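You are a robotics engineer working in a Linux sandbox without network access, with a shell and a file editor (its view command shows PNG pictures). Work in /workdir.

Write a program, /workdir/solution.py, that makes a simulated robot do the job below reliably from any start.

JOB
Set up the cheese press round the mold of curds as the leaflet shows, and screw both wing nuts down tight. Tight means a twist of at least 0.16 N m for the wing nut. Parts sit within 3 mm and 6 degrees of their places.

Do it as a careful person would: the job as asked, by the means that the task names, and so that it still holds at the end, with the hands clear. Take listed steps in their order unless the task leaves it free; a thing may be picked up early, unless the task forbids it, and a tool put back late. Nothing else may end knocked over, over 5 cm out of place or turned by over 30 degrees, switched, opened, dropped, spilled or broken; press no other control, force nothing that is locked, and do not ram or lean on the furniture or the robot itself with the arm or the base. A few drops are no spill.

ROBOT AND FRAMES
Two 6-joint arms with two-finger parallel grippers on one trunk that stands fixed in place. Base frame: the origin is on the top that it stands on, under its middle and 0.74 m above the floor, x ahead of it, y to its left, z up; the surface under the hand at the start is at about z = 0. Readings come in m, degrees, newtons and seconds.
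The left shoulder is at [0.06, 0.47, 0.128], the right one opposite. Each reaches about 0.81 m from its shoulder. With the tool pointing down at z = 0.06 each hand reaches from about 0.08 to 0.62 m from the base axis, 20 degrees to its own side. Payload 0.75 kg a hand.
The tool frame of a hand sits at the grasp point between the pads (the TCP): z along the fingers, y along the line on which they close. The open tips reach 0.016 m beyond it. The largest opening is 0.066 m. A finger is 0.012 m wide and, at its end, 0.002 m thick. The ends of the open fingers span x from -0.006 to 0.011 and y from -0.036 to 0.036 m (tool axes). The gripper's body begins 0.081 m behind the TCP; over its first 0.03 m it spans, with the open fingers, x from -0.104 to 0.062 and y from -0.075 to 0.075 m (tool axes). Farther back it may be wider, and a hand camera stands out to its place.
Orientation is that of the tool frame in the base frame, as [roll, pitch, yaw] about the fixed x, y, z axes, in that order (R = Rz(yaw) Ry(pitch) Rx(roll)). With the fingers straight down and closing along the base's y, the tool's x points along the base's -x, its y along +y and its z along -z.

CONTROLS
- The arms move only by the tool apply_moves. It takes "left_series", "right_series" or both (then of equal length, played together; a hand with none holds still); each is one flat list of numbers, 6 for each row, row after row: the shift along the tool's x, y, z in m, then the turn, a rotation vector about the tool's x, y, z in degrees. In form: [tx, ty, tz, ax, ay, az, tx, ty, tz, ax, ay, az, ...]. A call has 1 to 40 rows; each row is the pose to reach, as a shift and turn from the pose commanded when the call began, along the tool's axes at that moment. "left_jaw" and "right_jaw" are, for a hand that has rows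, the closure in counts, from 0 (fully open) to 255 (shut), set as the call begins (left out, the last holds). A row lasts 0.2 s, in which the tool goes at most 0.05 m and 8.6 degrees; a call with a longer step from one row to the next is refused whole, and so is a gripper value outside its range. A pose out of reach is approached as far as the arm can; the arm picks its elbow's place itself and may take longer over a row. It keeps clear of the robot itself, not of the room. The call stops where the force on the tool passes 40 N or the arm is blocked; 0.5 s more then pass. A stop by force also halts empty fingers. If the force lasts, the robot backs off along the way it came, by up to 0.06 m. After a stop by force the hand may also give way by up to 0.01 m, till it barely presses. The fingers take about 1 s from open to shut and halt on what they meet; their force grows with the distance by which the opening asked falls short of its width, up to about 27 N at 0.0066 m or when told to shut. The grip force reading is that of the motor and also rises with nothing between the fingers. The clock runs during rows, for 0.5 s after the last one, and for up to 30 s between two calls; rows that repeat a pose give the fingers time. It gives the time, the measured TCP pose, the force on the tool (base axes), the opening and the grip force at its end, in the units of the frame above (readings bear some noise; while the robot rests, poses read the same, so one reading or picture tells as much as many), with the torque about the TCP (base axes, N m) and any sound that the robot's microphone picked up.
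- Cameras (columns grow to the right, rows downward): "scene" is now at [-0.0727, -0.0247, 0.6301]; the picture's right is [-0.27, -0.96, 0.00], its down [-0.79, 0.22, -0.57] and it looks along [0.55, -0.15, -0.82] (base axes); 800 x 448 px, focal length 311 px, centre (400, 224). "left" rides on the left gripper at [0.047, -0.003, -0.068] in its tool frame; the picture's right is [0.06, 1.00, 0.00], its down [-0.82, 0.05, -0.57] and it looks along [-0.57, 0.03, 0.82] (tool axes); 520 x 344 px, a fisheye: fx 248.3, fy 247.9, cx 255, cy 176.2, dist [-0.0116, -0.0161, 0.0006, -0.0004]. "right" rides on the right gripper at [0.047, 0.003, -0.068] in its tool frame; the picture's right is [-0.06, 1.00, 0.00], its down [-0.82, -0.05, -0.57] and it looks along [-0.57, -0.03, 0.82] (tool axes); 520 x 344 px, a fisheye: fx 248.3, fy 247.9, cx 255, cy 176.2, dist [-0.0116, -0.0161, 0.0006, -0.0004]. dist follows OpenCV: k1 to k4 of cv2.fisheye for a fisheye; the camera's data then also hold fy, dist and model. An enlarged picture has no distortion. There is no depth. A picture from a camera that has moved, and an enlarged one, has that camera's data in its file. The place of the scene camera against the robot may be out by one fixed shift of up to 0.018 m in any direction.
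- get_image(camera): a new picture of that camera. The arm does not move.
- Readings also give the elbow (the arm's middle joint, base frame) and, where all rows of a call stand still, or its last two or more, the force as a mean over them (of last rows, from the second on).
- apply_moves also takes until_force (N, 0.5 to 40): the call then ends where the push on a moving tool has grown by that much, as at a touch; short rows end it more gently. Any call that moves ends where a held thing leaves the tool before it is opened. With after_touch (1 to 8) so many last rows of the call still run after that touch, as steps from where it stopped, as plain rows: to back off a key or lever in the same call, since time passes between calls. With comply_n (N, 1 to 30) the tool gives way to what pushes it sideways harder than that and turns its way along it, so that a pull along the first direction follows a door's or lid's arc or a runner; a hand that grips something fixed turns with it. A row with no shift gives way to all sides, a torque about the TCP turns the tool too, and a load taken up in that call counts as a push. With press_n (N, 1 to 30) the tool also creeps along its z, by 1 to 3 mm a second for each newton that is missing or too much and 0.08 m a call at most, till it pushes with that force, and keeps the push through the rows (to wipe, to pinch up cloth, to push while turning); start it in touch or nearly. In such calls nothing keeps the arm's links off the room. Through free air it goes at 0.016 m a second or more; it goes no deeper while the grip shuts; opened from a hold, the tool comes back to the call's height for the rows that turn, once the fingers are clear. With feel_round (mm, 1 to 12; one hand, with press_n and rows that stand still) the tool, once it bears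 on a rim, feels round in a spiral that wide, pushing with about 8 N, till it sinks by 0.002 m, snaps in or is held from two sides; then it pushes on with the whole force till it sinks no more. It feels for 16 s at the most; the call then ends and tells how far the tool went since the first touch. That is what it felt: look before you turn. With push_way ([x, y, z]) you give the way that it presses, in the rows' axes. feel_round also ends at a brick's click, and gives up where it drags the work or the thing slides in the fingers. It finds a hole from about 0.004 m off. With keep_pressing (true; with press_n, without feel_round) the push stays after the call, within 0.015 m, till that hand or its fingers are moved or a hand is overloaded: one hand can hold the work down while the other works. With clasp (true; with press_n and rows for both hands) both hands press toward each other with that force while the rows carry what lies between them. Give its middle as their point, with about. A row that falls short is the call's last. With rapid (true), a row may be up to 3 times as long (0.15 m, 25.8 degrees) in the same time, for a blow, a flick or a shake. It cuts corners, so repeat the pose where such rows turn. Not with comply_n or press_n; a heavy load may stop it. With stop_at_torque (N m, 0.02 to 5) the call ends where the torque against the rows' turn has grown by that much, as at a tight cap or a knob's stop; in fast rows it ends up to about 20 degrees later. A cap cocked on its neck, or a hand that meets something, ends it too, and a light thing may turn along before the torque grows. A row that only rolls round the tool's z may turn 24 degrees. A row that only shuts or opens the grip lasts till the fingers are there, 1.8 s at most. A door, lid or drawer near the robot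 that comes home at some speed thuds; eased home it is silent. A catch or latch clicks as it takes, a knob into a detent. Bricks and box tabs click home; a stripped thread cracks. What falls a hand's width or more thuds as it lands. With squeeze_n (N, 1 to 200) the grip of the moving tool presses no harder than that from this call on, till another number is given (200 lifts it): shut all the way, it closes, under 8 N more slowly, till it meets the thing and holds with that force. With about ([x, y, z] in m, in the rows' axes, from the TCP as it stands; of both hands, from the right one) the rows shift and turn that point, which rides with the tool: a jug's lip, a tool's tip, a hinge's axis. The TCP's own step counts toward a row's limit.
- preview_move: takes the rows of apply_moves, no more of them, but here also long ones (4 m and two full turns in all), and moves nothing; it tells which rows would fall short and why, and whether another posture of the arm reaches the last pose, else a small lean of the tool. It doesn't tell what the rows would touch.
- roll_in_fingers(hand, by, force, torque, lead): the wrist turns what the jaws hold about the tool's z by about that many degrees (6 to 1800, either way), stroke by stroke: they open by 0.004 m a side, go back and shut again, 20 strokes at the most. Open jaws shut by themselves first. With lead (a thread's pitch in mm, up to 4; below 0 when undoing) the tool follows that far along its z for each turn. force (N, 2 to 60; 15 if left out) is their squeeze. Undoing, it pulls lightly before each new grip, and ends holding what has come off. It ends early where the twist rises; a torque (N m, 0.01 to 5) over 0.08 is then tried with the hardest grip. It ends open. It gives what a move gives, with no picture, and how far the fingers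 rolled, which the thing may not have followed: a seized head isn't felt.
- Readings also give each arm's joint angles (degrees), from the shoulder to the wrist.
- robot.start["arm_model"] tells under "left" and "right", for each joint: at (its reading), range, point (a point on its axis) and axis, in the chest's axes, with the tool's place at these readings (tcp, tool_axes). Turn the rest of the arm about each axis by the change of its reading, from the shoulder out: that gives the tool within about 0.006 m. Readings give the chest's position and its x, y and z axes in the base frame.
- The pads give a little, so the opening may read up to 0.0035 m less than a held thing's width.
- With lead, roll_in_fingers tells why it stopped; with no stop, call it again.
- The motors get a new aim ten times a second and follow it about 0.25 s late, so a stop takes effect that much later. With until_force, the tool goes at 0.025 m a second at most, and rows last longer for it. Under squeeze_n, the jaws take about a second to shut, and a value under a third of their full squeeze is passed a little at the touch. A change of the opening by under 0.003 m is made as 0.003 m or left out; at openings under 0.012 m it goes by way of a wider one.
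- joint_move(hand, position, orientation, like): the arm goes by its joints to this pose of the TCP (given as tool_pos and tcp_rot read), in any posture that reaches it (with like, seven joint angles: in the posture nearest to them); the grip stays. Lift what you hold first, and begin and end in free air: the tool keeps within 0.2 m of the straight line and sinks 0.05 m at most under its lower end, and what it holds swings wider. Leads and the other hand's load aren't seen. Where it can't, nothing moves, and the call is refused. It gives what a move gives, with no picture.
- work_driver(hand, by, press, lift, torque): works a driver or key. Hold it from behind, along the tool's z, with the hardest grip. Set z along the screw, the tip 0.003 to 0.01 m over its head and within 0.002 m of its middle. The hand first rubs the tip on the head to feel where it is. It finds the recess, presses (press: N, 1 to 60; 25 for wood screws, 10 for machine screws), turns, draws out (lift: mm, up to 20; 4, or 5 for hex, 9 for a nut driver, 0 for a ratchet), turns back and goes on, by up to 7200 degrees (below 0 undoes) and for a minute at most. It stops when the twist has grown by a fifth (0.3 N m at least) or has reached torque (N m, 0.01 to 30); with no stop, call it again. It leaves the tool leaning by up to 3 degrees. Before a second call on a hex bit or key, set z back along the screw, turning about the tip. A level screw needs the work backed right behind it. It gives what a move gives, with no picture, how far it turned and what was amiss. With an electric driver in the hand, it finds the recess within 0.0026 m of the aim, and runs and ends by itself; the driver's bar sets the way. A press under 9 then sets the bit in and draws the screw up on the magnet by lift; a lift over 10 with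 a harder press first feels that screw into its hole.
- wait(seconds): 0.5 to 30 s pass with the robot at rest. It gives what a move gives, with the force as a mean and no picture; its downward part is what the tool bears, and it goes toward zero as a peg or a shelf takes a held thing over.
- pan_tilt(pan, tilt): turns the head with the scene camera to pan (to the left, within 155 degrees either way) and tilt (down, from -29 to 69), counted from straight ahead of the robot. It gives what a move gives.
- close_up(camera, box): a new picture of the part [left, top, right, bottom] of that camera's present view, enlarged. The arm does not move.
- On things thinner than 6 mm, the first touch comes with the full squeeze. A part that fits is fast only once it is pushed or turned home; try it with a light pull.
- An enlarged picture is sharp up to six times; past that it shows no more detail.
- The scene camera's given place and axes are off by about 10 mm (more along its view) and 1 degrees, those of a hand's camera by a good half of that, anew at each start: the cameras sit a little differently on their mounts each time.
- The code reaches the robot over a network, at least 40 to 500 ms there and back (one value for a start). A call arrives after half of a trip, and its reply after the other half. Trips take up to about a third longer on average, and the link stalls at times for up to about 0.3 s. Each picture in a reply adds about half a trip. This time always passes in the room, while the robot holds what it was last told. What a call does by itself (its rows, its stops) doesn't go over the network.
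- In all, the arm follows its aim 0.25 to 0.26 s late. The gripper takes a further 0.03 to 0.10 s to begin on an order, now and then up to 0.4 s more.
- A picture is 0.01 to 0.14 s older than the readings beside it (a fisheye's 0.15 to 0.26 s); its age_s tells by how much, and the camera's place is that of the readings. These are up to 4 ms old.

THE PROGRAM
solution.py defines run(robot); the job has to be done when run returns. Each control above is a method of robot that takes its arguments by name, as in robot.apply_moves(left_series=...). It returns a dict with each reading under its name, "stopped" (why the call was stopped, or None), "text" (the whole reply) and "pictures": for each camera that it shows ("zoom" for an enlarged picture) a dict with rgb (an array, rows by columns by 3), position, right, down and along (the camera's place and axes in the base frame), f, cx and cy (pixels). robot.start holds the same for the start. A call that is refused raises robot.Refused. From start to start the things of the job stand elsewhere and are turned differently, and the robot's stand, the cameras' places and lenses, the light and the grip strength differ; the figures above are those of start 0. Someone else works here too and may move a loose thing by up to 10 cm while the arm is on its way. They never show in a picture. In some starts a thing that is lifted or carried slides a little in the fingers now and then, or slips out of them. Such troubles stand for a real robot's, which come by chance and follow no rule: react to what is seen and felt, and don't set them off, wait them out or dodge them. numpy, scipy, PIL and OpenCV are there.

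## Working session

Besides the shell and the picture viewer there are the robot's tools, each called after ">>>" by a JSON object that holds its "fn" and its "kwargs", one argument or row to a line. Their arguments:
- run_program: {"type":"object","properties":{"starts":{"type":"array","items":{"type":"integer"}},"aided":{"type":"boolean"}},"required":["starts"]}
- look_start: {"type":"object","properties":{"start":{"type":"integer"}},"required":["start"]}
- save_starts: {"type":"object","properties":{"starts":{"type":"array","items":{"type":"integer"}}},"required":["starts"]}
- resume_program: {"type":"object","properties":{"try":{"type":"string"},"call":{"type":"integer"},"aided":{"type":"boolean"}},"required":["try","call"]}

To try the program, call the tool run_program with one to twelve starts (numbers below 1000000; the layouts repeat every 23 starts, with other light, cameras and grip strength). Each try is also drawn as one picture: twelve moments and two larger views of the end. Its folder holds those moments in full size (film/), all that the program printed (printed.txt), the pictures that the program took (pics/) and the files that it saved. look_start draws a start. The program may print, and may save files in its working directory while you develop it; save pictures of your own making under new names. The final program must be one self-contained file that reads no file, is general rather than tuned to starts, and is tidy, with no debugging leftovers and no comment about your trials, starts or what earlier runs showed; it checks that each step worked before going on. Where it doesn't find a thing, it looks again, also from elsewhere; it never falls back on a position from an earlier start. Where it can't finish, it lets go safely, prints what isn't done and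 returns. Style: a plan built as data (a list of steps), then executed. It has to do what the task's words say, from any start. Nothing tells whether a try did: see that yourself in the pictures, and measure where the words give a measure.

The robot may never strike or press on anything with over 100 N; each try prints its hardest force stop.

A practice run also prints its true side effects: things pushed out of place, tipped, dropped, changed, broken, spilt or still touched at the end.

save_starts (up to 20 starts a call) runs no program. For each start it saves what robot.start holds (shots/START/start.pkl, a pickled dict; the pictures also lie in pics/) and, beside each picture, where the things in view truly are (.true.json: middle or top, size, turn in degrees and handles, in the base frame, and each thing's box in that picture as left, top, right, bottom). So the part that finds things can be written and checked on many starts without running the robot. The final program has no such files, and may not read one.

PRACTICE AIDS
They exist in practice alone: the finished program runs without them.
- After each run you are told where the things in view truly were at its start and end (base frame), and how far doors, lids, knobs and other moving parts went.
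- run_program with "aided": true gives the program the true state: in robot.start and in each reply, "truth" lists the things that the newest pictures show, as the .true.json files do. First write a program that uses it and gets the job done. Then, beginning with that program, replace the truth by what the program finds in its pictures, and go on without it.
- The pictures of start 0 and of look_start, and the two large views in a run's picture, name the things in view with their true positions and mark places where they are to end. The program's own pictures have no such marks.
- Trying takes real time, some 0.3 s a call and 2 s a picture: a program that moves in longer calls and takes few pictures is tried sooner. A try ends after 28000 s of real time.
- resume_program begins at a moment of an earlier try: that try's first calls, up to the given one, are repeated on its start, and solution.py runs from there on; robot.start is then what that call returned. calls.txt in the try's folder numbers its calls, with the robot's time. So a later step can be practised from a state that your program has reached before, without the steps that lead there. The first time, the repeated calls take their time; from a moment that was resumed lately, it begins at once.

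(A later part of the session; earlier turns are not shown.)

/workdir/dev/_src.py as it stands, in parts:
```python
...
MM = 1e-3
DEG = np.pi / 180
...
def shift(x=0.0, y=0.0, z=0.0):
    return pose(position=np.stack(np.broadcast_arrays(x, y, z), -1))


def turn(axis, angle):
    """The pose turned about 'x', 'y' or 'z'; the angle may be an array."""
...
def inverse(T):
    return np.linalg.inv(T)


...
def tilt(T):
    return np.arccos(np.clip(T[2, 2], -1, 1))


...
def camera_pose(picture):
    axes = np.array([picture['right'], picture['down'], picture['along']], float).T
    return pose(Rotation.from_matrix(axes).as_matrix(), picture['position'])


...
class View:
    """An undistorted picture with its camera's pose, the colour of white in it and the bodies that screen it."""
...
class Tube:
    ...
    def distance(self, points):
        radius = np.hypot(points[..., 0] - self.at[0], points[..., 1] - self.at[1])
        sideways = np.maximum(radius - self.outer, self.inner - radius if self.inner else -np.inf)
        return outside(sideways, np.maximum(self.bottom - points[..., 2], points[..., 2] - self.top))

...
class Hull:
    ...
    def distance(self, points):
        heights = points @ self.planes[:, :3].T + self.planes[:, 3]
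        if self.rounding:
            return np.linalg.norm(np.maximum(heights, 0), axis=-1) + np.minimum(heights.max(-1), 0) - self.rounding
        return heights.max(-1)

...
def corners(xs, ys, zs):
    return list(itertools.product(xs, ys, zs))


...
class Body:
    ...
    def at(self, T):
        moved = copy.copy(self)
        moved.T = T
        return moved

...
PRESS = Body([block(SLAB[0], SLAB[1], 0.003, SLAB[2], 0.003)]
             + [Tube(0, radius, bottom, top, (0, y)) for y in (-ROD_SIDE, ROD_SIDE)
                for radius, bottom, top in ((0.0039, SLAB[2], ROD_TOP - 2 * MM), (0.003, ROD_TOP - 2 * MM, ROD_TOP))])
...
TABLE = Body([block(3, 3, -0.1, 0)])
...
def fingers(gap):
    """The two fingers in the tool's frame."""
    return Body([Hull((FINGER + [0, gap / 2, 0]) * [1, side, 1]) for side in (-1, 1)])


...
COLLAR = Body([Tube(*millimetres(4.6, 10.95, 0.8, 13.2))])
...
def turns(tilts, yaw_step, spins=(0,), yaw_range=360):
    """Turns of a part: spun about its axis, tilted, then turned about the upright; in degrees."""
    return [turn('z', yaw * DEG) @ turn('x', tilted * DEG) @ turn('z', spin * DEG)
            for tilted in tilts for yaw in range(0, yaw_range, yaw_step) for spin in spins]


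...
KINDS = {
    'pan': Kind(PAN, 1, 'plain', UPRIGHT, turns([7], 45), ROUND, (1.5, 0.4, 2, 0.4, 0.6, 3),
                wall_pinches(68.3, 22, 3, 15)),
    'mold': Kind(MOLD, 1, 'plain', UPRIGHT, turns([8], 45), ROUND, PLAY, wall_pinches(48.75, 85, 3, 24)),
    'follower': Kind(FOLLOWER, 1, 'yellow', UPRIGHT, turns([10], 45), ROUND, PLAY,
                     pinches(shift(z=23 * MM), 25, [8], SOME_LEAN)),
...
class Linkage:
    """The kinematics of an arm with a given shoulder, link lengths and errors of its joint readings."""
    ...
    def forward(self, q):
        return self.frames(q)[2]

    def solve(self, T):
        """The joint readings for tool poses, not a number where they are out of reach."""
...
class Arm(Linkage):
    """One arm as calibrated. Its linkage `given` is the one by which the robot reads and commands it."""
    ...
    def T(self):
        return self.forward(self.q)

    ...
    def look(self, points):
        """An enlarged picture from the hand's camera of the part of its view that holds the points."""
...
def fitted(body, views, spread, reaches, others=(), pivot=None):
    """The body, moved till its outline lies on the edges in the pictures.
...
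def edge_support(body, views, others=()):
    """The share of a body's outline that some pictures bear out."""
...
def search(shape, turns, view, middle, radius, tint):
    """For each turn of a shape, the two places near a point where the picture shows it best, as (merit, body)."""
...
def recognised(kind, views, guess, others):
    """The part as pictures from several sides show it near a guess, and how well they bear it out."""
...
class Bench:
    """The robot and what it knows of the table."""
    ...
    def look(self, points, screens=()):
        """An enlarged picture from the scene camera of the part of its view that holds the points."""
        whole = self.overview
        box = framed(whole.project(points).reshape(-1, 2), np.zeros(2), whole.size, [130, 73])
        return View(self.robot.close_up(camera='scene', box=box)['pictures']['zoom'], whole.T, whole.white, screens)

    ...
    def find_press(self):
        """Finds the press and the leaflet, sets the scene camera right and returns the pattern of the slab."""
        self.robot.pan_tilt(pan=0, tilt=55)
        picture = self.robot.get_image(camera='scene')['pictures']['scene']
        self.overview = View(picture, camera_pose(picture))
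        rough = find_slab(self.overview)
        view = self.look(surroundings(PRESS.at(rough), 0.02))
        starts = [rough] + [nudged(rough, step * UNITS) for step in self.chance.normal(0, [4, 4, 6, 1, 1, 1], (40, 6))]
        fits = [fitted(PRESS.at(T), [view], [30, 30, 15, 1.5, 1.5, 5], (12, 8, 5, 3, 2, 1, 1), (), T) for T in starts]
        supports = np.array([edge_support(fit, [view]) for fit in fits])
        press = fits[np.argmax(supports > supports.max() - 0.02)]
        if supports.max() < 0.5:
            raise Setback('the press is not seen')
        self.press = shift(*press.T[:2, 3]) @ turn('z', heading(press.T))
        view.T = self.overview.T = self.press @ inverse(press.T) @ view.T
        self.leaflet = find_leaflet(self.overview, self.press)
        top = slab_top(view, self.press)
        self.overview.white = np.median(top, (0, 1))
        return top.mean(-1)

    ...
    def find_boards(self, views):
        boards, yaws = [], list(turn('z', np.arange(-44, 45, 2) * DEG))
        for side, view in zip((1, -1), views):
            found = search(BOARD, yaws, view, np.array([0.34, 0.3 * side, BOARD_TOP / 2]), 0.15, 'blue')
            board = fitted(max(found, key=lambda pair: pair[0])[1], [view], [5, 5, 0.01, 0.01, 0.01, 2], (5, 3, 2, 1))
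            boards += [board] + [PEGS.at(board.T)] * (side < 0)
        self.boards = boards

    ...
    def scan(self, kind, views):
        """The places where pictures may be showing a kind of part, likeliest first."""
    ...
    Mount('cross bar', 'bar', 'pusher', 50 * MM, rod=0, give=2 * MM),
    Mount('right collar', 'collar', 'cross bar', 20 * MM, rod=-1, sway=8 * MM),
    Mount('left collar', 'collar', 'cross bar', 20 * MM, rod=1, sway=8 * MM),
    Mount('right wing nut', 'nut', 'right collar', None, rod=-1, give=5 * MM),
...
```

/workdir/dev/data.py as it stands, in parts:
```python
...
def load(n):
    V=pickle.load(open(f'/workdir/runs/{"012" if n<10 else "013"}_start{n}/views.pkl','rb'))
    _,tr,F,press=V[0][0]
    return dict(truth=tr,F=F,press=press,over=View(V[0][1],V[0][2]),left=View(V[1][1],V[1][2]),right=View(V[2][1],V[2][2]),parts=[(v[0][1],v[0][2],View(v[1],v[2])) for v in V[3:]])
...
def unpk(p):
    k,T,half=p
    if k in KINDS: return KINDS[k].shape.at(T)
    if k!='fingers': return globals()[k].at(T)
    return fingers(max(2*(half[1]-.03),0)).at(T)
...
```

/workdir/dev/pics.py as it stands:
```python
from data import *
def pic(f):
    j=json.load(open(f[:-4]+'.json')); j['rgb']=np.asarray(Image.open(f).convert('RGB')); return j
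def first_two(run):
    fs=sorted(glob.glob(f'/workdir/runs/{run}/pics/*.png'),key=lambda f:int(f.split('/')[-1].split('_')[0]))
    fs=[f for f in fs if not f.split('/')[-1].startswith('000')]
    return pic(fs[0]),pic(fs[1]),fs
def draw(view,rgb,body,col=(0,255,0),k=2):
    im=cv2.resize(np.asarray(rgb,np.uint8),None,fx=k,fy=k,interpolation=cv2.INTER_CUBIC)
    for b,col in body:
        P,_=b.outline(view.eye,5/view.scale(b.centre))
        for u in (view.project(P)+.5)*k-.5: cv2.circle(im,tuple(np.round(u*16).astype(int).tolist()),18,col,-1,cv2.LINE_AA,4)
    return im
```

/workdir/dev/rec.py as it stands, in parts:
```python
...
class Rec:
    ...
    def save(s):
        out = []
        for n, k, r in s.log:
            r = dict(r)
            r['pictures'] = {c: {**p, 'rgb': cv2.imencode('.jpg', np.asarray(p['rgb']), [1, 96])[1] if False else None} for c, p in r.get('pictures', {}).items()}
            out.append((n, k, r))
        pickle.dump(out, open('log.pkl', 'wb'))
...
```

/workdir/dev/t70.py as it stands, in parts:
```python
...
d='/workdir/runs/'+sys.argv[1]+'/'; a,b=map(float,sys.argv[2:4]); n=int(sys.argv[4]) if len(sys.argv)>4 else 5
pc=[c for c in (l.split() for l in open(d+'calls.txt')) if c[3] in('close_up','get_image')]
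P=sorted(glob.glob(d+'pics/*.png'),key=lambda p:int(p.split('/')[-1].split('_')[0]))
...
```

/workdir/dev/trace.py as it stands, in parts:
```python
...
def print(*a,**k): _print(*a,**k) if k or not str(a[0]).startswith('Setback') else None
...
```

```bash
cd /workdir; cat src/d_arm.py | sed -n 1,220p; cat src/f_fit.py
```

```text
# ---------------------------------------------------------------- arms

JOINTS = [0, 1, 3, 4, 5, 6]
TOOL_AXES = pose([[0, 0, 1], [0, 1, 0], [-1, 0, 0]])
ELBOW_CRANK = np.arctan2(0.06, 0.3)
DEAD_BAND = np.array([0.1, 0.3, 0.4, 0.22, 0.18, 0.1]) * DEG
DEAD_BAND_BY_REACH = np.array([0, 1.1, 0, 0, 0, 0]) * DEG


class Linkage:
    """The kinematics of an arm with a given shoulder, link lengths and errors of its joint readings."""

    def __init__(self, shoulder, links, offsets=np.zeros(6)):
        self.shoulder, self.links, self.offsets = shoulder, links, offsets

    def frames(self, q):
        """The frames at the elbow, at the wrist and at the tool."""
        a = np.moveaxis(q + self.offsets, -1, 0)
        upper, fore, hand = self.links
        elbow = (self.shoulder @ turn('z', a[0]) @ turn('y', a[1] + ELBOW_CRANK) @ shift(z=upper)
                 @ turn('y', a[2] - ELBOW_CRANK - np.pi / 2))
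        wrist = elbow @ shift(fore) @ turn('x', a[3]) @ turn('y', a[4])
        return elbow, wrist, wrist @ turn('x', a[5]) @ shift(hand) @ TOOL_AXES

    def forward(self, q):
        return self.frames(q)[2]

    def solve(self, T):
        """The joint readings for tool poses, not a number where they are out of reach."""
        upper, fore, hand = self.links
        T = inverse(self.shoulder) @ T
        x, y, z = np.moveaxis(T[..., :3, 3] - hand * T[..., :3, 2], -1, 0)
        waist, level = np.arctan2(y, x), np.hypot(x, y)
        cosine = (level ** 2 + z ** 2 - upper ** 2 - fore ** 2) / (2 * upper * fore)
        bend = np.arccos(np.where(np.abs(cosine) <= 1, cosine, np.nan))
        lean = np.arctan2(level, z) - np.arctan2(fore * np.sin(bend), upper + fore * np.cos(bend))
        rest = turn('y', np.pi / 2 - lean - bend) @ turn('z', -waist) @ T @ TOOL_AXES.T
        angles = [waist, lean - ELBOW_CRANK, bend + ELBOW_CRANK, np.arctan2(rest[..., 1, 0], -rest[..., 2, 0]),
                  np.arccos(np.clip(rest[..., 0, 0], -1, 1)), np.arctan2(rest[..., 0, 1], rest[..., 0, 2])]
        return wrapped(np.stack(angles, -1) - self.offsets)


class Friction:
    """A Kalman filter for each joint: how far its command leads its reading, and how wide its dead band is."""

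    def __init__(self):
        self.scale = np.ones(6)
        self.forget()

    def forget(self):
        self.lead = np.zeros(6)
        self.doubt = np.tile(np.diag([DEG, 0.35]) ** 2, (6, 1, 1))

    def learn(self, band, moved):
        size, moving = np.linalg.norm(moved), np.abs(moved) > 0.15 * DEG
        self.doubt += np.diag([0.04 * DEG + 0.03 * size, 0.01 + 0.1 * size]) ** 2
        slopes = np.stack([np.ones(6), band * np.sign(np.where(moving, moved, self.lead))], -1)
        slopes *= (moving | (np.abs(self.lead) > band * self.scale))[:, None]
        shared = np.einsum('nij,nj->ni', self.doubt, slopes)
        gain = shared / ((shared * slopes).sum(1, keepdims=True) + (0.2 * DEG) ** 2)
        miss = self.lead - slopes[:, 1] * self.scale
        self.lead -= gain[:, 0] * miss
        self.scale = np.clip(self.scale + gain[:, 1] * miss, 0.3, 2.5)
        self.doubt -= gain[:, :, None] * shared[:, None]


class Arm(Linkage):
    """One arm as calibrated. Its linkage `given` is the one by which the robot reads and commands it."""

    def __init__(self, robot, side):
        self.robot, self.side, self.readings = robot, side, robot.start
        self.outward = 1 if side == 'left' else -1
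        model = robot.start['arm_model'][side]
        shoulder, elbow, wrist = np.array(model['point'])[[1, 3, 5]]
        super().__init__(pose(position=shoulder + np.round(robot.start['chest position'], 3)),
                         np.linalg.norm([elbow - shoulder, wrist - elbow, model['tcp'] - wrist], axis=1))
        self.given = Linkage(self.shoulder, self.links)
        self.limits = np.array(model['range'])[JOINTS] * DEG
        self.limits[2], self.limits[4, 0] = (24 * DEG, 174 * DEG), 12 * DEG
        self.lens = robot.start['pictures'][side]
        self.mount = self.given_mount = inverse(self.T) @ camera_pose(self.lens)
        self.friction = Friction()
        self.white = self.load = self.move = None

    def leeway(self, q):
        """How far joint angles are from the limits, a stretched elbow and a straight wrist."""
        return np.nan_to_num(np.minimum(q - self.limits[:, 0], self.limits[:, 1] - q).min(-1), nan=-1.0)

    @property
    def q(self):
        turned = Rotation.from_euler('xyz', self.readings[self.side + '_tcp_rot'], degrees=True)
        return self.given.solve(pose(turned.as_matrix(), self.readings[self.side + '_tool_pos']))

    @property
    def T(self):
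        return self.forward(self.q)

    @property
    def gap(self):
        return self.readings[self.side + '_finger_gap']

    @property
    def grips(self):
        """Whether the fingers are shut on something."""
        return self.gap > 0.7 * MM and self.readings[self.side + '_gripper_force'] > 8

    @property
    def force(self):
        return np.array(self.readings[self.side + '_ft_force'])

    @property
    def twist(self):
        """The torque against a roll about the tool's z."""
        return -self.T[:3, 2] @ self.readings[self.side + '_ft_torque']

    def look(self, points):
        """An enlarged picture from the hand's camera of the part of its view that holds the points."""
        local = carry(inverse(self.T @ self.mount), points)
        angles = np.arctan2(np.linalg.norm(local[:, :2], axis=1, keepdims=True), local[:, 2:])
        pixels = self.lens['f'] * angles * unit(local[:, :2]) + [self.lens['cx'], self.lens['cy']]
        inset = np.array([60, 0])
        box = framed(pixels, inset, np.array(self.lens['rgb'].shape[1::-1]) - inset, 50)
        picture = self.robot.close_up(camera=self.side, box=box)['pictures']['zoom']
        return View(picture, self.T @ self.mount, self.white, [fingers(self.gap).at(self.T)] + self.carried())

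    def carried(self):
        return [self.load.at(self.T @ self.load.T)] if self.load else []

    def dead_band(self, q):
        wrist = self.frames(q)[1][..., :2, 3]
        reach = np.linalg.norm(wrist - self.shoulder[:2, 3], axis=-1, keepdims=True)
        return DEAD_BAND + DEAD_BAND_BY_REACH * np.maximum(reach - 0.18, 0)

    def rows(self, aims):
        """The rows, in the robot's terms, that command the joints to some aims; they turn on past 180 degrees."""
        steps = inverse(self.given.forward(self.q + self.friction.lead)) @ self.given.forward(np.array(aims))
        rows = difference(steps, np.eye(4)) / ([1] * 3 + [DEG] * 3)
        for before, spin in zip(rows[:, 3:], rows[1:, 3:]):
            if np.linalg.norm(spin - before) > 180:
                spin -= 360 * unit(spin)
        return rows

    def command(self, rows, **options):
        """One call with rows in the robot's terms. Returns why it was stopped, if it was."""
        self.readings = self.robot.apply_moves(**{self.side + '_series': np.ravel(rows).tolist()}, **options)
        if self.readings['stopped']:
            self.friction.forget()
        elif 'out of reach' in self.readings['text']:
            self.friction.forget()
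            raise Setback(f'the {self.side} arm cannot reach there')
        return self.readings['stopped']

    def roll(self, angle, step=22 * DEG, **options):
        """Turns the last joint and leaves the commands of the others as they are."""
        rows = 1 + int(abs(angle) / step)
        shares = np.minimum(np.arange(1, rows + 3) / rows, 1)
        aim = self.q + self.friction.lead + angle * np.eye(6)[5]
        stopped = self.command(np.outer(shares, angle / DEG * np.eye(6)[5]), **options)
        if not stopped:
            self.friction.lead = aim - self.q
        return stopped

    def set_gap(self, gap):
        self.roll(0.0, **{self.side + '_jaw': int(round(255 * (1 - np.clip(gap / OPENING, 0, 1))))})
        self.friction.doubt[:, 0, 0] += (0.3 * DEG) ** 2

    def send(self, path, free=True, **options):
        """One call that takes the joints along a path, leading each by its friction.

        Nothing is learnt from it unless the hand is free. Returns why it was stopped, if it was.
        """
        before, friction = self.q, self.friction
        bands, aims, last = self.dead_band(path) * friction.scale, [], before
        lead = np.clip(friction.lead, -bands[0], bands[0])
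        for q, band in zip(path, bands):
            moving = np.abs(q - last) > 0.06 * DEG
            lead, last = np.where(moving, np.sign(q - last) * band, lead), np.where(moving, q, last)
            aims.append(q + lead)
        stopped = self.command(self.rows(aims), **options)
        if not stopped:
            friction.lead = aims[-1] - self.q
            if free:
                friction.learn(self.dead_band(self.q), self.q - before)
        return stopped


# ---------------------------------------------------------------- fitting shapes to pictures

def settle(T, spread, gather, reaches):
    """Moves a pose till its points lie on what is seen of them; returns it with its information matrix.

    The pose is known beforehand to within spread, along and about its own axes. gather(T, reach)
    lists what is seen within reach as (view, points, pixels, normals, weights).
    """
    basis = np.kron(np.eye(2), T[:3, :3])
    origin, prior = T, basis @ np.diag(1 / np.square(spread)) @ basis.T
    for reach in reaches:
        sightings = [(view, carry(inverse(T), points), *rest) for view, points, *rest in gather(T, reach)]
        for softness in (0.8, 0.5, 0.3, 0.3):
            information, pull = prior.copy(), prior @ difference(T, origin)
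            for view, points, pixels, normals, weights in sightings:
                points = carry(T, points)
                seen = view.project(points)
                misses = ((seen - pixels) * normals).sum(-1)
                slopes = np.stack([((view.project(points + 1e-5 * way) - seen) * normals).sum(-1) / 1e-5
                                   for way in np.eye(3)], -1)
                slopes = np.concatenate([slopes, np.cross(points - T[:3, 3], slopes)], -1)
                scale = view.scale(T[:3, 3])
                weights = weights / (1 + (misses / max(softness * reach * scale, 0.8)) ** 2) ** 2
                weights = weights / (1 + (scale * max(0.3 * MM, 0.3 * reach)) ** 2)
                information += slopes.T @ (slopes * weights[:, None])
                pull += slopes.T @ (misses * weights)
            T = nudged(T, -np.linalg.solve(information, pull))
    return T, information


def edge_sightings(body, view, reach, others=()):
    """The edges that a picture shows within reach of a body's outline."""
    scale = view.scale(body.centre)
    others = [other for other in (*others, *view.screens) if other.solids is not body.solids]
    points, tangents = body.outline(view.eye, max(4 / scale, np.linalg.norm(body.half) / 25), others)
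    shown = view.shows(points, 4)
    if not shown.any():
        return []
    pixels, normals, contrast = view.edges(points[shown], tangents[shown], max(reach * scale, 1.5))
    return [(view, points[shown], pixels, normals, np.clip(contrast / 0.06 - 0.2, 0, 1))]


def fitted(body, views, spread, reaches, others=(), pivot=None):
    """The body, moved till its outline lies on the edges in the pictures.

    The spread (mm and degrees) holds for the pivot, a pose that moves with the body. Reaches are in mm.
    """
    pivot = shift(*body.centre) if pivot is None else pivot
    fixed = inverse(pivot) @ body.T

    def gather(T, reach):
        return [sighting for view in views for sighting in edge_sightings(body.at(T @ fixed), view, reach, others)]
    return body.at(settle(pivot, spread * UNITS, gather, millimetres(*reaches))[0] @ fixed)


def edge_support(body, views, others=()):
    """The share of a body's outline that some pictures bear out."""
    total = 0.0
    for view in views:
        for _, points, pixels, _, weights in edge_sightings(body, view, 1.2 * MM, others):
            misses = np.linalg.norm(view.project(points) - pixels, axis=1)
            borne = weights * np.exp(-(misses / (1 + 0.5 * MM * view.scale(body.centre))) ** 2)
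            total += borne.sum() / max(len(borne), 25)
    return total / len(views)


def best_fit(body, views, spread, others, pivot):
    """The fit that some pictures bear out best, tried from several sides of a guess, as (support, body)."""
    def fit(step):
        start = body.at(pivot @ nudged(np.eye(4), 1.4 * step * UNITS) @ inverse(pivot) @ body.T)
        found = fitted(start, views, spread, (3, 2, 1, 1), others, pivot)
        return edge_support(found, views, others) - 0.05 * step.any(), found

    steps = [np.zeros(6), *np.diag(spread), *-np.diag(spread)]
    return max((fit(step) for step in steps), key=lambda pair: pair[0])


def lengthwise(body, views, others):
    """The bar, slid to where pictures bear it out clearly better, if they do: its long edges fit anywhere."""
    if body.solids is not BAR.solids:
        return body
    slid = (body.at(T) for T in body.T @ shift(x=np.arange(-0.1, 0.1, 2 * MM)))
    found = max(slid, key=lambda other: edge_support(other, views, others))
    found = fitted(found, views, [2, 1, 1, 1, 1, 1], (2, 1, 1), others)
    return found if edge_support(found, views, others) > edge_support(body, views, others) + 0.08 else body
```

```bash
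cd /workdir/dev; cat > /tmp/r2.py <<'E'
from pics import *
d='/workdir/runs/048_start690021/'
S=pickle.loads(pickle.load(open('/workdir/runs/049_start690021/states.pkl','rb'))['right collar'])
ad,f,g,l=S['arms'][1]
a=Arm.__new__(Arm); a.__dict__.update(ad); a.given=Linkage(*g)
others=[PRESS.at(S['rest']['press'])]+[unpk(p) for p in S['boards']]+[unpk(p) for p in S['mounted'].values()]
pc=[c for c in (l.split() for l in open(d+'calls.txt')) if c[3] in('close_up','get_image')]
P=sorted(glob.glob(d+'pics/*.png'),key=lambda p:int(p.split('/')[-1].split('_')[0]))
M={int(c[0]):p for c,p in zip(pc[::-1],P[::-1])}
def view(call):
    p=pic(M[call]); print(M[call],{k:p[k] for k in p if k!='rgb'})
    tool=camera_pose(p)@inverse(a.given_mount); T=a.forward(a.given.solve(tool))
    return View(p,T@a.mount,a.white,[fingers(0.05).at(T)])
views=[view(279),view(281)]
guess=COLLAR.at(shift(0.1977,-0.5095,0.0121)@turn('x',np.pi/2)@shift(*-COLLAR.middle))
s,b=recognised(KINDS['collar'],views,guess,others)
skin=b.skin(5*MM)
print(s,b.centre*1000,tilt(b.T)/DEG,[edge_support(b,[v],others) for v in views],[o.distance(skin).min()*1000 for o in (TABLE,*others[:4])])
print([o.centre*1000 for o in others[:4]])
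ims=[draw(v,v.rgb,[(b,(0,255,0)),(others[2],(255,0,0))],k=2) for v in views]
Image.fromarray(np.hstack([cv2.resize(i,(640,640)) for i in ims])).save('v1.png')
E
PYTHONPATH=.:$PYTHONPATH python3 /tmp/r2.py
```

```text
/workdir/runs/048_start690021/pics/317_zoom.png {'position': [0.2221, -0.5037, 0.2031], 'right': [-0.2163, 0.9561, 0.1979], 'down': [0.9429, 0.152, 0.2967], 'along': [0.2535, 0.2507, -0.9343], 'f': 777.5, 'cx': 401.5, 'cy': 701.1, 'age_s': 0.248}
/workdir/runs/048_start690021/pics/319_zoom.png {'position': [0.1672, -0.3966, 0.1283], 'right': [0.5606, 0.7579, -0.3336], 'down': [0.6369, -0.137, 0.7587], 'along': [0.5292, -0.6378, -0.5595], 'f': 563.2, 'cx': 405.6, 'cy': 566.2, 'age_s': 0.23}
0.37096650865331693 [ 200.24 -512.45   13.21] 42.32967558722221 [np.float64(0.3622367564905486), np.float64(0.37969626081608526)] [np.float64(1.252818389116967), np.float64(308.12058228248077), np.float64(601.729195082794), np.float64(1.4544060882833412), np.float64(146.5991759640303)]
[array([311.97, -67.1 ,  97.  ]), array([350.49, 236.47,   5.  ]), array([ 376.27, -379.72,    5.  ]), array([ 261.3 , -319.67,   14.  ])]
```

View /workdir/dev/v1.png

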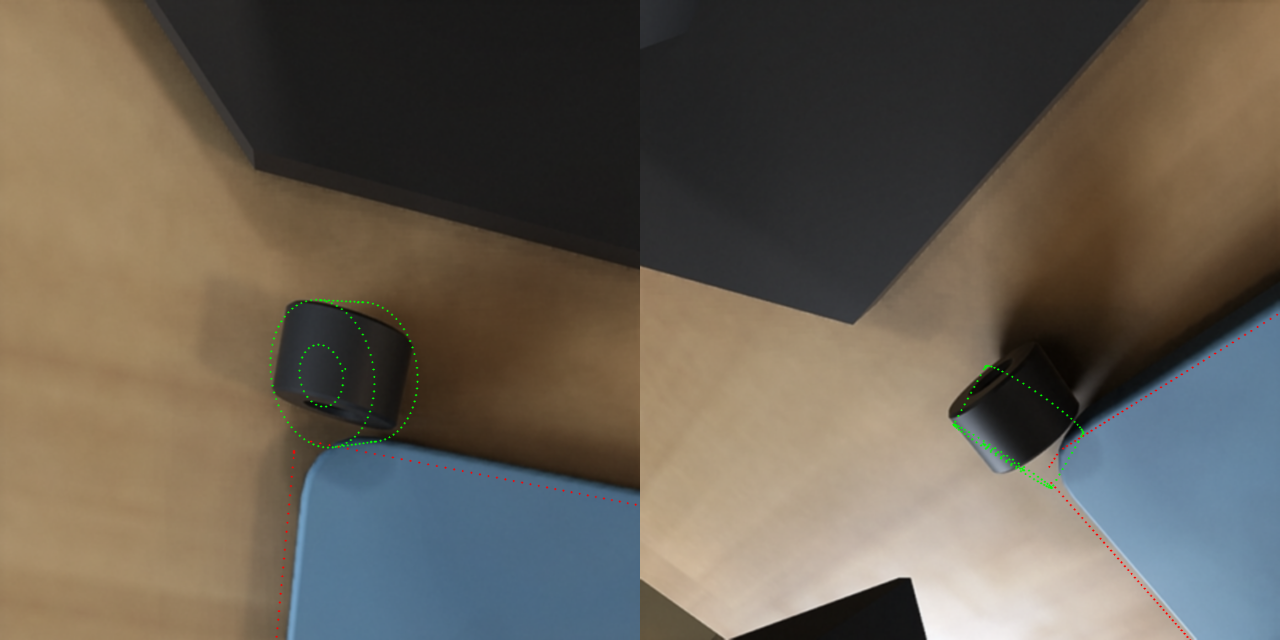

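```bash
cd /workdir/dev; cat >> /tmp/r2.py <<'E'
kind=KINDS['collar']
radius=0.02
for v in views:
    f=search(kind.shape,kind.usual+kind.odd,v,guess.centre,radius,kind.tint)[::2]
    for me,bo in sorted(f,key=lambda p:-p[0])[:5]: print(round(float(me),2),bo.centre*1000,bo.T[:3,2])
    print()
out=[]
for T in turns([90],15,yaw_range=180):
    st=COLLAR.at(shift(0.198,-0.512,0.011)@T@shift(*-COLLAR.middle))
    x=fitted(st,views,[4,4,4,12,12,12],(5,3,2,1.5,1,1),others)
    out.append((edge_support(x,views,others),x)); print(round(out[-1][0],2),x.centre*1000,x.T[:3,2],[round(edge_support(x,[v],others),2) for v in views],[round(o.distance(x.skin(5*MM)).min()*1000,1) for o in (TABLE,others[2])])
x=max(out,key=lambda p:p[0])[1]
sing=[fitted(x,[v],[4,4,.1,5,5,5],(5,3,2,1.5,1,1),others) for v in views]
print([(s.centre*1000,edge_support(s,[v],others)) for s,v in zip(sing,views)])
ims=[draw(v,v.rgb,[(x,(0,255,0))],k=2) for v in views]
Image.fromarray(np.hstack([cv2.resize(i,(640,640)) for i in ims])).save('v1.png')
E
PYTHONPATH=.:$PYTHONPATH python3 /tmp/r2.py | tail -30
```

```text
/workdir/runs/048_start690021/pics/317_zoom.png {'position': [0.2221, -0.5037, 0.2031], 'right': [-0.2163, 0.9561, 0.1979], 'down': [0.9429, 0.152, 0.2967], 'along': [0.2535, 0.2507, -0.9343], 'f': 777.5, 'cx': 401.5, 'cy': 701.1, 'age_s': 0.248}
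/workdir/runs/048_start690021/pics/319_zoom.png {'position': [0.1672, -0.3966, 0.1283], 'right': [0.5606, 0.7579, -0.3336], 'down': [0.6369, -0.137, 0.7587], 'along': [0.5292, -0.6378, -0.5595], 'f': 563.2, 'cx': 405.6, 'cy': 566.2, 'age_s': 0.23}
0.37096650865331693 [ 200.24 -512.45   13.21] 42.32967558722221 [np.float64(0.3622367564905486), np.float64(0.37969626081608526)] [np.float64(1.252818389116967), np.float64(308.12058228248077), np.float64(601.729195082794), np.float64(1.4544060882833412), np.float64(146.5991759640303)]
[array([311.97, -67.1 ,  97.  ]), array([350.49, 236.47,   5.  ]), array([ 376.27, -379.72,    5.  ]), array([ 261.3 , -319.67,   14.  ])]
0.77 [ 200.4 -512.2   12.1] [ 0.21 -0.37  0.91]
0.76 [ 200.4 -512.2   12.1] [0.   0.71 0.71]
0.72 [ 200.4 -513.1   12.1] [0.   0.42 0.91]
0.71 [ 199.5 -512.2   12.1] [ 0.42 -0.    0.91]
0.71 [ 199.5 -513.1   12.1] [0.37 0.21 0.91]

0.69 [ 196.8 -503.2   12.1] [-0.21  0.37  0.91]
0.67 [ 197.7 -505.    12.1] [0. 0. 1.]
0.67 [ 195.9 -503.2   12.1] [ 0. -1.  0.]
0.66 [ 195.9 -501.4   12.1] [0.   0.91 0.42]
0.65 [ 196.8 -505.    12.1] [0.   0.71 0.71]

0.27 [ 199.2  -512.12   10.47] [ 0.06 -1.    0.07] [np.float64(0.19), np.float64(0.35)] [np.float64(-0.6), np.float64(1.5)]
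0.34 [ 199.05 -512.89   10.08] [ 0.45 -0.89  0.11] [np.float64(0.35), np.float64(0.33)] [np.float64(-1.4), np.float64(0.6)]
0.36 [ 198.49 -512.75   11.33] [ 0.44 -0.89 -0.08] [np.float64(0.33), np.float64(0.38)] [np.float64(-0.0), np.float64(1.5)]
0.29 [ 198.61 -513.01    9.43] [ 0.68 -0.73 -0.09] [np.float64(0.27), np.float64(0.32)] [np.float64(-1.9), np.float64(0.5)]
0.45 [ 198.79 -513.89    8.38] [ 0.94 -0.34 -0.03] [np.float64(0.42), np.float64(0.48)] [np.float64(-2.7), np.float64(2.9)]
0.67 [ 198.47 -512.7     9.96] [ 0.99 -0.09  0.06] [np.float64(0.68), np.float64(0.65)] [np.float64(-1.3), np.float64(5.4)]
0.66 [ 198.47 -512.71    9.97] [ 0.99 -0.09  0.06] [np.float64(0.68), np.float64(0.65)] [np.float64(-1.3), np.float64(5.5)]
0.66 [ 198.38 -512.89   10.01] [ 1.   -0.04  0.04] [np.float64(0.67), np.float64(0.65)] [np.float64(-1.1), np.float64(6.0)]
0.34 [ 199.51 -511.37   10.56] [0.93 0.34 0.16] [np.float64(0.31), np.float64(0.37)] [np.float64(-1.2), np.float64(2.1)]
0.29 [ 199.65 -512.63   10.41] [0.6  0.77 0.23] [np.float64(0.32), np.float64(0.27)] [np.float64(-1.4), np.float64(-0.8)]
0.27 [ 199.48 -511.49   11.38] [0.48 0.87 0.03] [np.float64(0.29), np.float64(0.24)] [np.float64(0.6), np.float64(-0.3)]
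0.26 [ 196.83 -509.93   13.1 ] [ 0.25  0.97 -0.04] [np.float64(0.2), np.float64(0.32)] [np.float64(1.9), np.float64(3.4)]
[(array([ 199.25, -512.77,    9.96]), np.float64(0.716520855359512)), (array([ 196.44, -512.88,    9.97]), np.float64(0.7050160201040111))]
```

View /workdir/dev/v1.png

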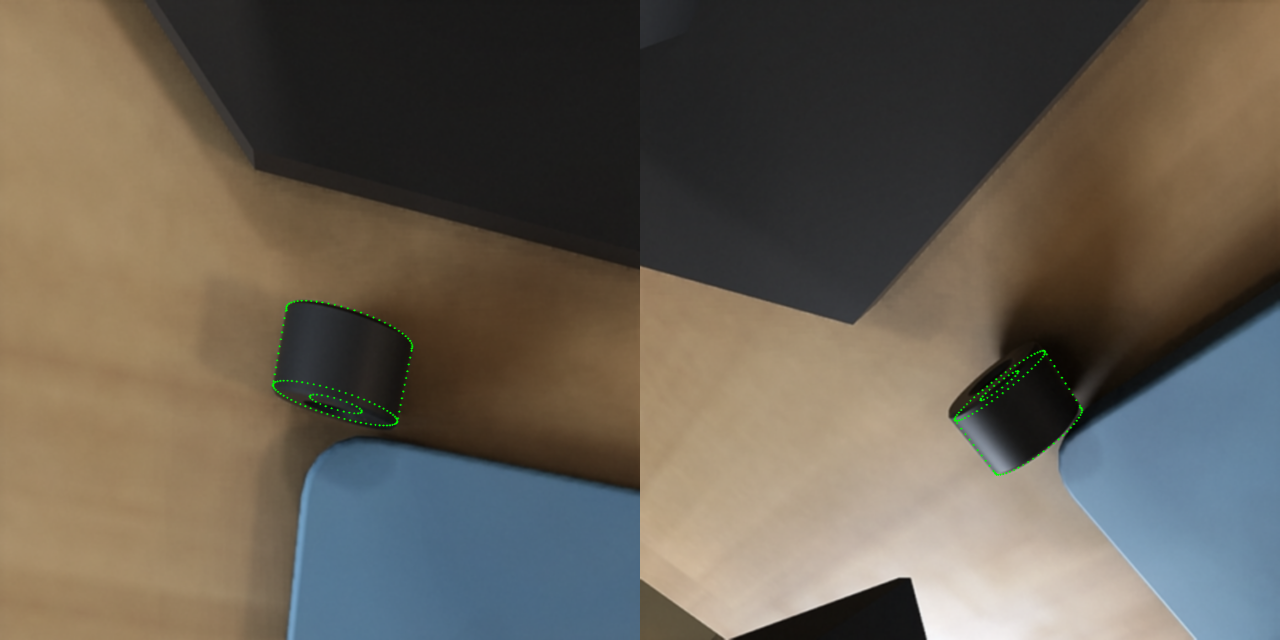

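```bash
cd /workdir/dev; cat >> /tmp/r2.py <<'E'
print('====')
F=list(zip(*(search(kind.shape,kind.usual+kind.odd,v,guess.centre,radius,kind.tint)[::2] for v in views)))
for i,f in enumerate(sorted(F,key=lambda f:-sum(m for m,_ in f))):
    print(i,[round(float(m),2) for m,_ in f],f[0][1].T[:3,2],[b.centre*1000 for _,b in f])
E
PYTHONPATH=.:$PYTHONPATH python3 /tmp/r2.py | sed -n '/====/,$p'; ls /workdir/runs/*/views.pkl | wc -l; ls /workdir/dev/*.py | tr '\n' ' '; nproc
```

```text
====
0 [0.76, 0.65] [0.   0.71 0.71] [array([ 200.4, -512.2,   12.1]), array([ 196.8, -505. ,   12.1])]
1 [0.69, 0.67] [0. 0. 1.] [array([ 200.4, -512.2,   12.1]), array([ 197.7, -505. ,   12.1])]
2 [0.77, 0.56] [ 0.21 -0.37  0.91] [array([ 200.4, -512.2,   12.1]), array([ 196.8, -503.2,   12.1])]
3 [0.72, 0.6] [0.   0.42 0.91] [array([ 200.4, -513.1,   12.1]), array([ 196.8, -504.1,   12.1])]
4 [0.6, 0.69] [-0.21  0.37  0.91] [array([ 201.3, -513.1,   12.1]), array([ 196.8, -503.2,   12.1])]
5 [0.66, 0.62] [-0.42  0.    0.91] [array([ 201.3, -513.1,   12.1]), array([ 196.8, -503.2,   12.1])]
6 [0.62, 0.66] [0.   0.91 0.42] [array([ 200.4, -512.2,   12.1]), array([ 195.9, -501.4,   12.1])]
7 [0.7, 0.57] [ 0.37 -0.21  0.91] [array([ 199.5, -512.2,   12.1]), array([ 195.9, -502.3,   12.1])]
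8 [0.65, 0.62] [ 0.91 -0.    0.42] [array([ 200.4, -513.1,   12.1]), array([ 199.5, -501.4,   12.1])]
9 [0.63, 0.64] [-0.37  0.21  0.91] [array([ 201.3, -513.1,   12.1]), array([ 195.9, -503.2,   12.1])]
10 [0.65, 0.6] [-0.37 -0.21  0.91] [array([ 201.3, -512.2,   12.1]), array([ 196.8, -505. ,   12.1])]
11 [0.65, 0.6] [0.35 0.61 0.71] [array([ 199.5, -513.1,   12.1]), array([ 196.8, -504.1,   12.1])]
12 [0.71, 0.53] [ 0.42 -0.    0.91] [array([ 199.5, -512.2,   12.1]), array([ 195.9, -505. ,   12.1])]
13 [0.69, 0.56] [0.21 0.37 0.91] [array([ 199.5, -512.2,   12.1]), array([ 195. , -503.2,   12.1])]
14 [0.71, 0.53] [0.37 0.21 0.91] [array([ 199.5, -513.1,   12.1]), array([ 195. , -504.1,   12.1])]
15 [0.53, 0.67] [ 0. -1.  0.] [array([ 201.3, -516.7,   12.1]), array([ 195.9, -503.2,   12.1])]
16 [0.56, 0.63] [ 1. -0.  0.] [array([ 199.5, -513.1,   12.1]), array([ 196.8, -505.9,   12.1])]
17 [0.6, 0.57] [ 0.   -0.42  0.91] [array([ 200.4, -512.2,   12.1]), array([ 198.6, -506.8,   12.1])]
18 [0.7, 0.46] [ 0.35 -0.61  0.71] [array([ 200.4, -513.1,   12.1]), array([ 198.6, -512.2,   12.1])]
19 [0.6, 0.56] [-0.21 -0.37  0.91] [array([ 199.5, -511.3,   12.1]), array([ 195.9, -505. ,   12.1])]
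20 [0.66, 0.5] [ 0.   -0.71  0.71] [array([ 200.4, -513.1,   12.1]), array([ 198.6, -509.5,   12.1])]
21 [0.64, 0.5] [ 0.   -0.91  0.42] [array([ 200.4, -513.1,   12.1]), array([ 196.8, -507.7,   12.1])]
22 [0.58, 0.56] [0.45 0.78 0.42] [array([ 198.6, -513.1,   12.1]), array([ 195.9, -505. ,   12.1])]
23 [0.52, 0.61] [ 0.5  -0.87  0.  ] [array([ 202.2, -517.6,   12.1]), array([ 196.8, -501.4,   12.1])]
24 [0.58, 0.54] [-0.35  0.61  0.71] [array([ 201.3, -512.2,   12.1]), array([ 195. , -497.8,   12.1])]
25 [0.64, 0.47] [-0.71  0.    0.71] [array([ 199.5, -513.1,   12.1]), array([ 198.6, -502.3,   12.1])]
26 [0.58, 0.52] [-0.61 -0.35  0.71] [array([ 201.3, -512.2,   12.1]), array([ 198.6, -503.2,   12.1])]
27 [0.61, 0.47] [-0.91  0.    0.42] [array([ 197.7, -512.2,   12.1]), array([ 195. , -502.3,   12.1])]
28 [0.61, 0.47] [ 0.45 -0.78  0.42] [array([ 199.5, -512.2,   12.1]), array([ 195. , -497.8,   12.1])]
29 [0.48, 0.58] [-0.45  0.78  0.42] [array([ 201.3, -514. ,   12.1]), array([ 196.8, -500.5,   12.1])]
30 [0.5, 0.56] [0.78 0.45 0.42] [array([ 201.3, -513.1,   12.1]), array([ 197.7, -505. ,   12.1])]
31 [0.52, 0.52] [-0.61  0.35  0.71] [array([ 201.3, -513.1,   12.1]), array([ 197.7, -505. ,   12.1])]
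32 [0.54, 0.47] [-0.35 -0.61  0.71] [array([ 199.5, -512.2,   12.1]), array([ 195.9, -507.7,   12.1])]
33 [0.62, 0.38] [ 0.71 -0.    0.71] [array([ 200.4, -513.1,   12.1]), array([ 197.7, -500.5,   12.1])]
34 [0.54, 0.44] [0.61 0.35 0.71] [array([ 198.6, -512.2,   12.1]), array([ 196.8, -503.2,   12.1])]
35 [0.46, 0.48] [0.87 0.5  0.  ] [array([ 204. , -510.4,   12.1]), array([ 200.4, -502.3,   12.1])]
36 [0.48, 0.42] [ 0.78 -0.45  0.42] [array([ 199.5, -512.2,   12.1]), array([ 196.8, -495.1,   12.1])]
37 [0.53, 0.36] [-0.45 -0.78  0.42] [array([ 198.6, -513.1,   12.1]), array([ 196.8, -503.2,   12.1])]
38 [0.4, 0.49] [ 0.87 -0.5   0.  ] [array([ 201.3, -513.1,   12.1]), array([ 197.7, -503.2,   12.1])]
39 [0.39, 0.5] [-0.78  0.45  0.42] [array([ 199.5, -512.2,   12.1]), array([ 197.7, -505.9,   12.1])]
40 [0.52, 0.36] [ 0.61 -0.35  0.71] [array([ 199.5, -512.2,   12.1]), array([ 196.8, -498.7,   12.1])]
41 [0.35, 0.48] [0.5  0.87 0.  ] [array([ 199.5, -512.2,   12.1]), array([ 196.8, -504.1,   12.1])]
42 [0.4, 0.43] [-0.78 -0.45  0.42] [array([ 200.4, -511.3,   12.1]), array([ 195. , -504.1,   12.1])]
167
/workdir/dev/_src.py /workdir/dev/aid.py /workdir/dev/build.py /workdir/dev/data.py /workdir/dev/e1.py /workdir/dev/e10.py /workdir/dev/e11.py /workdir/dev/e12.py /workdir/dev/e13.py /workdir/dev/e2.py /workdir/dev/e3.py /workdir/dev/e4.py /workdir/dev/e5.py /workdir/dev/e6.py /workdir/dev/e7.py /workdir/dev/e8.py /workdir/dev/e9.py /workdir/dev/ed.py /workdir/dev/explib.py /workdir/dev/geo.py /workdir/dev/last.py /workdir/dev/lib.py /workdir/dev/mont.py /workdir/dev/off.py /workdir/dev/pics.py /workdir/dev/rec.py /workdir/dev/servo.py /workdir/dev/servo2.py /workdir/dev/servo3.py /workdir/dev/servo4.py /workdir/dev/sm.py /workdir/dev/t10.py /workdir/dev/t11.py /workdir/dev/t12.py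 /workdir/dev/t13.py /workdir/dev/t14.py /workdir/dev/t15.py /workdir/dev/t16.py /workdir/dev/t17.py /workdir/dev/t18.py /workdir/dev/t19.py /workdir/dev/t20.py /workdir/dev/t21.py /workdir/dev/t22.py /workdir/dev/t23.py /workdir/dev/t24.py /workdir/dev/t25.py /workdir/dev/t26.py /workdir/dev/t27.py /workdir/dev/t28.py /workdir/dev/t29.py /workdir/dev/t3.py /workdir/dev/t30.py /workdir/dev/t31.py /workdir/dev/t32.py /workdir/dev/t33.py /workdir/dev/t33b.py /workdir/dev/t34.py /workdir/dev/t35.py /workdir/dev/t36.py /workdir/dev/t37.py /workdir/dev/t38.py /workdir/dev/t39.py /workdir/dev/t4.py /workdir/dev/t40.py /workdir/dev/t41.py /workdir/dev/t42.py /workdir/dev/t43.py /workdir/dev/t44.py /workdir/dev/t45.py /workdir/dev/t46.py /workdir/dev/t47.py /workdir/dev/t48.py /workdir/dev/t49.py /workdir/dev/t5.py /workdir/dev/t50.py /workdir/dev/t51.py /workdir/dev/t52.py /workdir/dev/t53.py /workdir/dev/t54.py /workdir/dev/t55.py /workdir/dev/t56.py /workdir/dev/t57.py /workdir/dev/t58.py /workdir/dev/t59.py /workdir/dev/t6.py /workdir/dev/t60.py /workdir/dev/t61.py /workdir/dev/t62.py /workdir/dev/t63.py /workdir/dev/t64.py /workdir/dev/t7.py /workdir/dev/t70.py /workdir/dev/t71.py /workdir/dev/t72.py /workdir/dev/t73.py /workdir/dev/t74.py /workdir/dev/t75.py /workdir/dev/t76.py /workdir/dev/t77.py /workdir/dev/t78.py /workdir/dev/t79.py /workdir/dev/t8.py /workdir/dev/t80.py /workdir/dev/t81.py /workdir/dev/t82.py /workdir/dev/t83.py /workdir/dev/t84.py /workdir/dev/t85.py /workdir/dev/t86.py /workdir/dev/t87.py /workdir/dev/t88.py /workdir/dev/t9.py /workdir/dev/trace.py 2
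```

```bash
cd /workdir/dev; cat > /tmp/r3.py <<'E'
from pics import *
d='/workdir/runs/048_start690021/pics/'
class R:
    Refused=Exception
    def __init__(s,seq):
        s.seq=list(seq); s.start=pickle.load(open('/workdir/shots/0/start.pkl','rb'))
    def pan_tilt(s,**k): pass
    def get_image(s,**k): return {'pictures':{'scene':pic(d+s.seq.pop(0))}}
    def close_up(s,**k): return {'pictures':{'zoom':pic(d+s.seq.pop(0))}}
r=R(['005_scene.png','006_zoom.png'])
b=Bench(r); b.park=lambda **k:None
b.find_press()
S=pickle.loads(pickle.load(open('/workdir/runs/049_start690021/states.pkl','rb'))['left collar'])
b.mounted={k:unpk(p) for k,p in S['mounted'].items()}
import builtins
for l,rr in (('396','397'),('438','439'),('686'.replace('686','688'),'689')):
    r.seq=[l+'_zoom.png',rr+'_zoom.png']
    views=[b.look(np.array(corners((0.05, 0.72), (0, 0.65 * side), (0, 0.05)))) for side in (1, -1)]
    b.find_boards(views)
    log=[]
    def srt(x,key): x=builtins.sorted(x,key=key); log[:]=x; return x
    globals()['sorted']=srt
    for i,x in zip(range(14),b.scan(KINDS['collar'],views)):
        m=max(m for m,bo,v in log if np.linalg.norm(bo.centre-x.centre)<0.008); print(round(float(m),2),x.centre*1000)
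    del globals()['sorted']; print()
E
PYTHONPATH=.:$PYTHONPATH python3 /tmp/r3.py; cat t88.py t87.py | head -70
```

```text
from data import *
S=pickle.loads(pickle.load(open('/workdir/runs/046_start483021/states.pkl','rb'))['clearing the hands'])
b=Bench.__new__(Bench); b.mistaken=[]; b.__dict__.update(S['rest']); b.leaflet=LEAFLET.at(S['leaflet'])
b.boards=[unpk(p) for p in S['boards']]; b.loose={k:[KINDS[k].shape.at(T) for T in v] for k,v in S['loose'].items()}; b.mounted={k:unpk(p) for k,p in S['mounted'].items()}; b.arms=[]
r=pickle.load(open('/workdir/runs/046_start483021/log.pkl','rb'))[1][2]
for d,f,g,l in S['arms']:
    a=Arm.__new__(Arm); a.__dict__.update(d); a.readings,a.given,a.friction,a.load=r,Linkage(*g),Friction(),None; b.arms.append(a)
rec=[r for r in records('046_start483021') if r['tag']=='seen'][1]; body=upright(BAR.at(rec['result'])); b.loose['bar']=[body]
print(body.centre,[x.centre for x in b.boards],b.press[:2,3])
P=tipped(b,body); print(len(P)); m=best_move(b,BAR_EDGES,body,Place(P)); print(m and (m.cost,m.arm.side,m.goal[:3,3],tilt(m.goal)/DEG))
import pickle,numpy as np
np.set_printoptions(precision=0,suppress=True)
O=pickle.load(open('/tmp/t86_0.pkl','rb'))+pickle.load(open('/tmp/t86_1.pkl','rb'))
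print(len(O),'time',np.mean([o[-1] for o in O]))
for o in O:
    if o[1]=='042_start460019' or (o[1]=='042_start483021' and o[2]>400): continue
    if (max(o[3],o[4])>.55 and (o[5]>1.2 or abs(o[3]-o[4])>.06 or min(o[3:5])<.55)): print(o[:3],f'{o[3]:.2f}->{o[4]:.2f} d {o[5]:.1f} tilt {o[6]:.0f}->{o[7]:.0f}',o[8])
P=[o for o in O if o[1]=='042_start483021' and o[2]>380]; print('phantoms',np.round([o[4] for o in P],2).tolist())Traceback (most recent call last):
  File "/tmp/r3.py", line 24, in <module>
    m=max(m for m,bo,v in log if np.linalg.norm(bo.centre-x.centre)<0.008); print(round(float(m),2),x.centre*1000)
ValueError: max() iterable argument is empty
```

```bash
cd /workdir/dev; sed -i "s/globals()\['sorted'\]/Bench.scan.__globals__['sorted']/" /tmp/r3.py; PYTHONPATH=.:$PYTHONPATH python3 /tmp/r3.py; cat t86.py
```

```text
0.74 [ 197.73 -509.66   12.13]
0.66 [162.79 -83.02  10.95]
0.66 [237.68 -85.2   43.95]
0.62 [170.    79.45  10.95]
0.62 [197.95  81.25  10.95]
0.61 [ 131.95 -553.51   10.95]
0.59 [357.7   48.41  43.98]
0.56 [ 529.84 -256.09   22.13]
0.55 [291.25 641.78  12.13]
0.53 [267.75 641.97  12.13]
0.53 [322.63 641.88  12.12]
0.52 [537.9   32.68  12.14]
0.52 [389.13 604.44  12.14]
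0.52 [157.44 561.32  12.14]

0.74 [ 197.54 -509.42   12.13]
0.66 [162.79 -83.02  10.95]
0.66 [237.68 -85.2   43.95]
0.62 [170.    79.45  10.95]
0.62 [197.95  81.25  10.95]
0.59 [357.97  48.44  43.96]
0.56 [ 529.85 -256.15   22.13]
0.55 [291.29 641.86  12.13]
0.55 [ 131.99 -553.62   10.95]
0.53 [267.86 641.95  12.14]
0.53 [395.8  604.52  12.13]
0.52 [157.32 561.32  12.14]
0.52 [538.56  53.08  12.14]
0.52 [238.82 642.01  12.13]

0.74 [ 197.52 -509.33   12.12]
0.66 [ 554.61 -166.99   12.13]
0.66 [162.79 -83.02  10.95]
0.66 [237.68 -85.2   43.95]
0.62 [170.    79.45  10.95]
0.62 [197.95  81.25  10.95]
0.6 [ 133.17 -555.44   10.96]
0.59 [357.97  48.44  43.96]
0.56 [ 529.87 -256.31   22.13]
0.54 [291.27 641.8   12.13]
0.54 [267.73 641.88  12.13]
0.52 [320.64 641.81  12.12]
0.52 [538.62  52.19  12.14]
0.52 [158.48 561.32  12.14]

from data import *
import sys
out=[]
for f in sorted(glob.glob('/workdir/runs/03[7-9]_*/views.pkl')+glob.glob('/workdir/runs/042_*/views.pkl'))[::-1][int(sys.argv[1])::2]:
    for r in pickle.load(open(f,'rb')):
        if r['tag']!='seen' or r['body'][0] not in('collar','nut','pusher'): continue
        g=unpk(r['body']); views=[unview(v) for v in r['views']]; others=[unpk(o) for o in r['others']]
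        b0=g.at(r['result']); s0=edge_support(b0,views,others); t=time.process_time()
        s,b=recognised(kind_of(g),views,g,others)
        sk=b.skin(.003); d=max(b0.distance(sk).max(),b.distance(b0.skin(.003)).max())/MM
        out.append((r['body'][0],f.split('/')[3],r['call'],s0,s,d,tilt(upright(b0).T)/DEG,tilt(upright(b).T)/DEG,b.centre/MM,time.process_time()-t))
    pickle.dump(out,open(f'/tmp/t86_{sys.argv[1]}.pkl','wb'))
```

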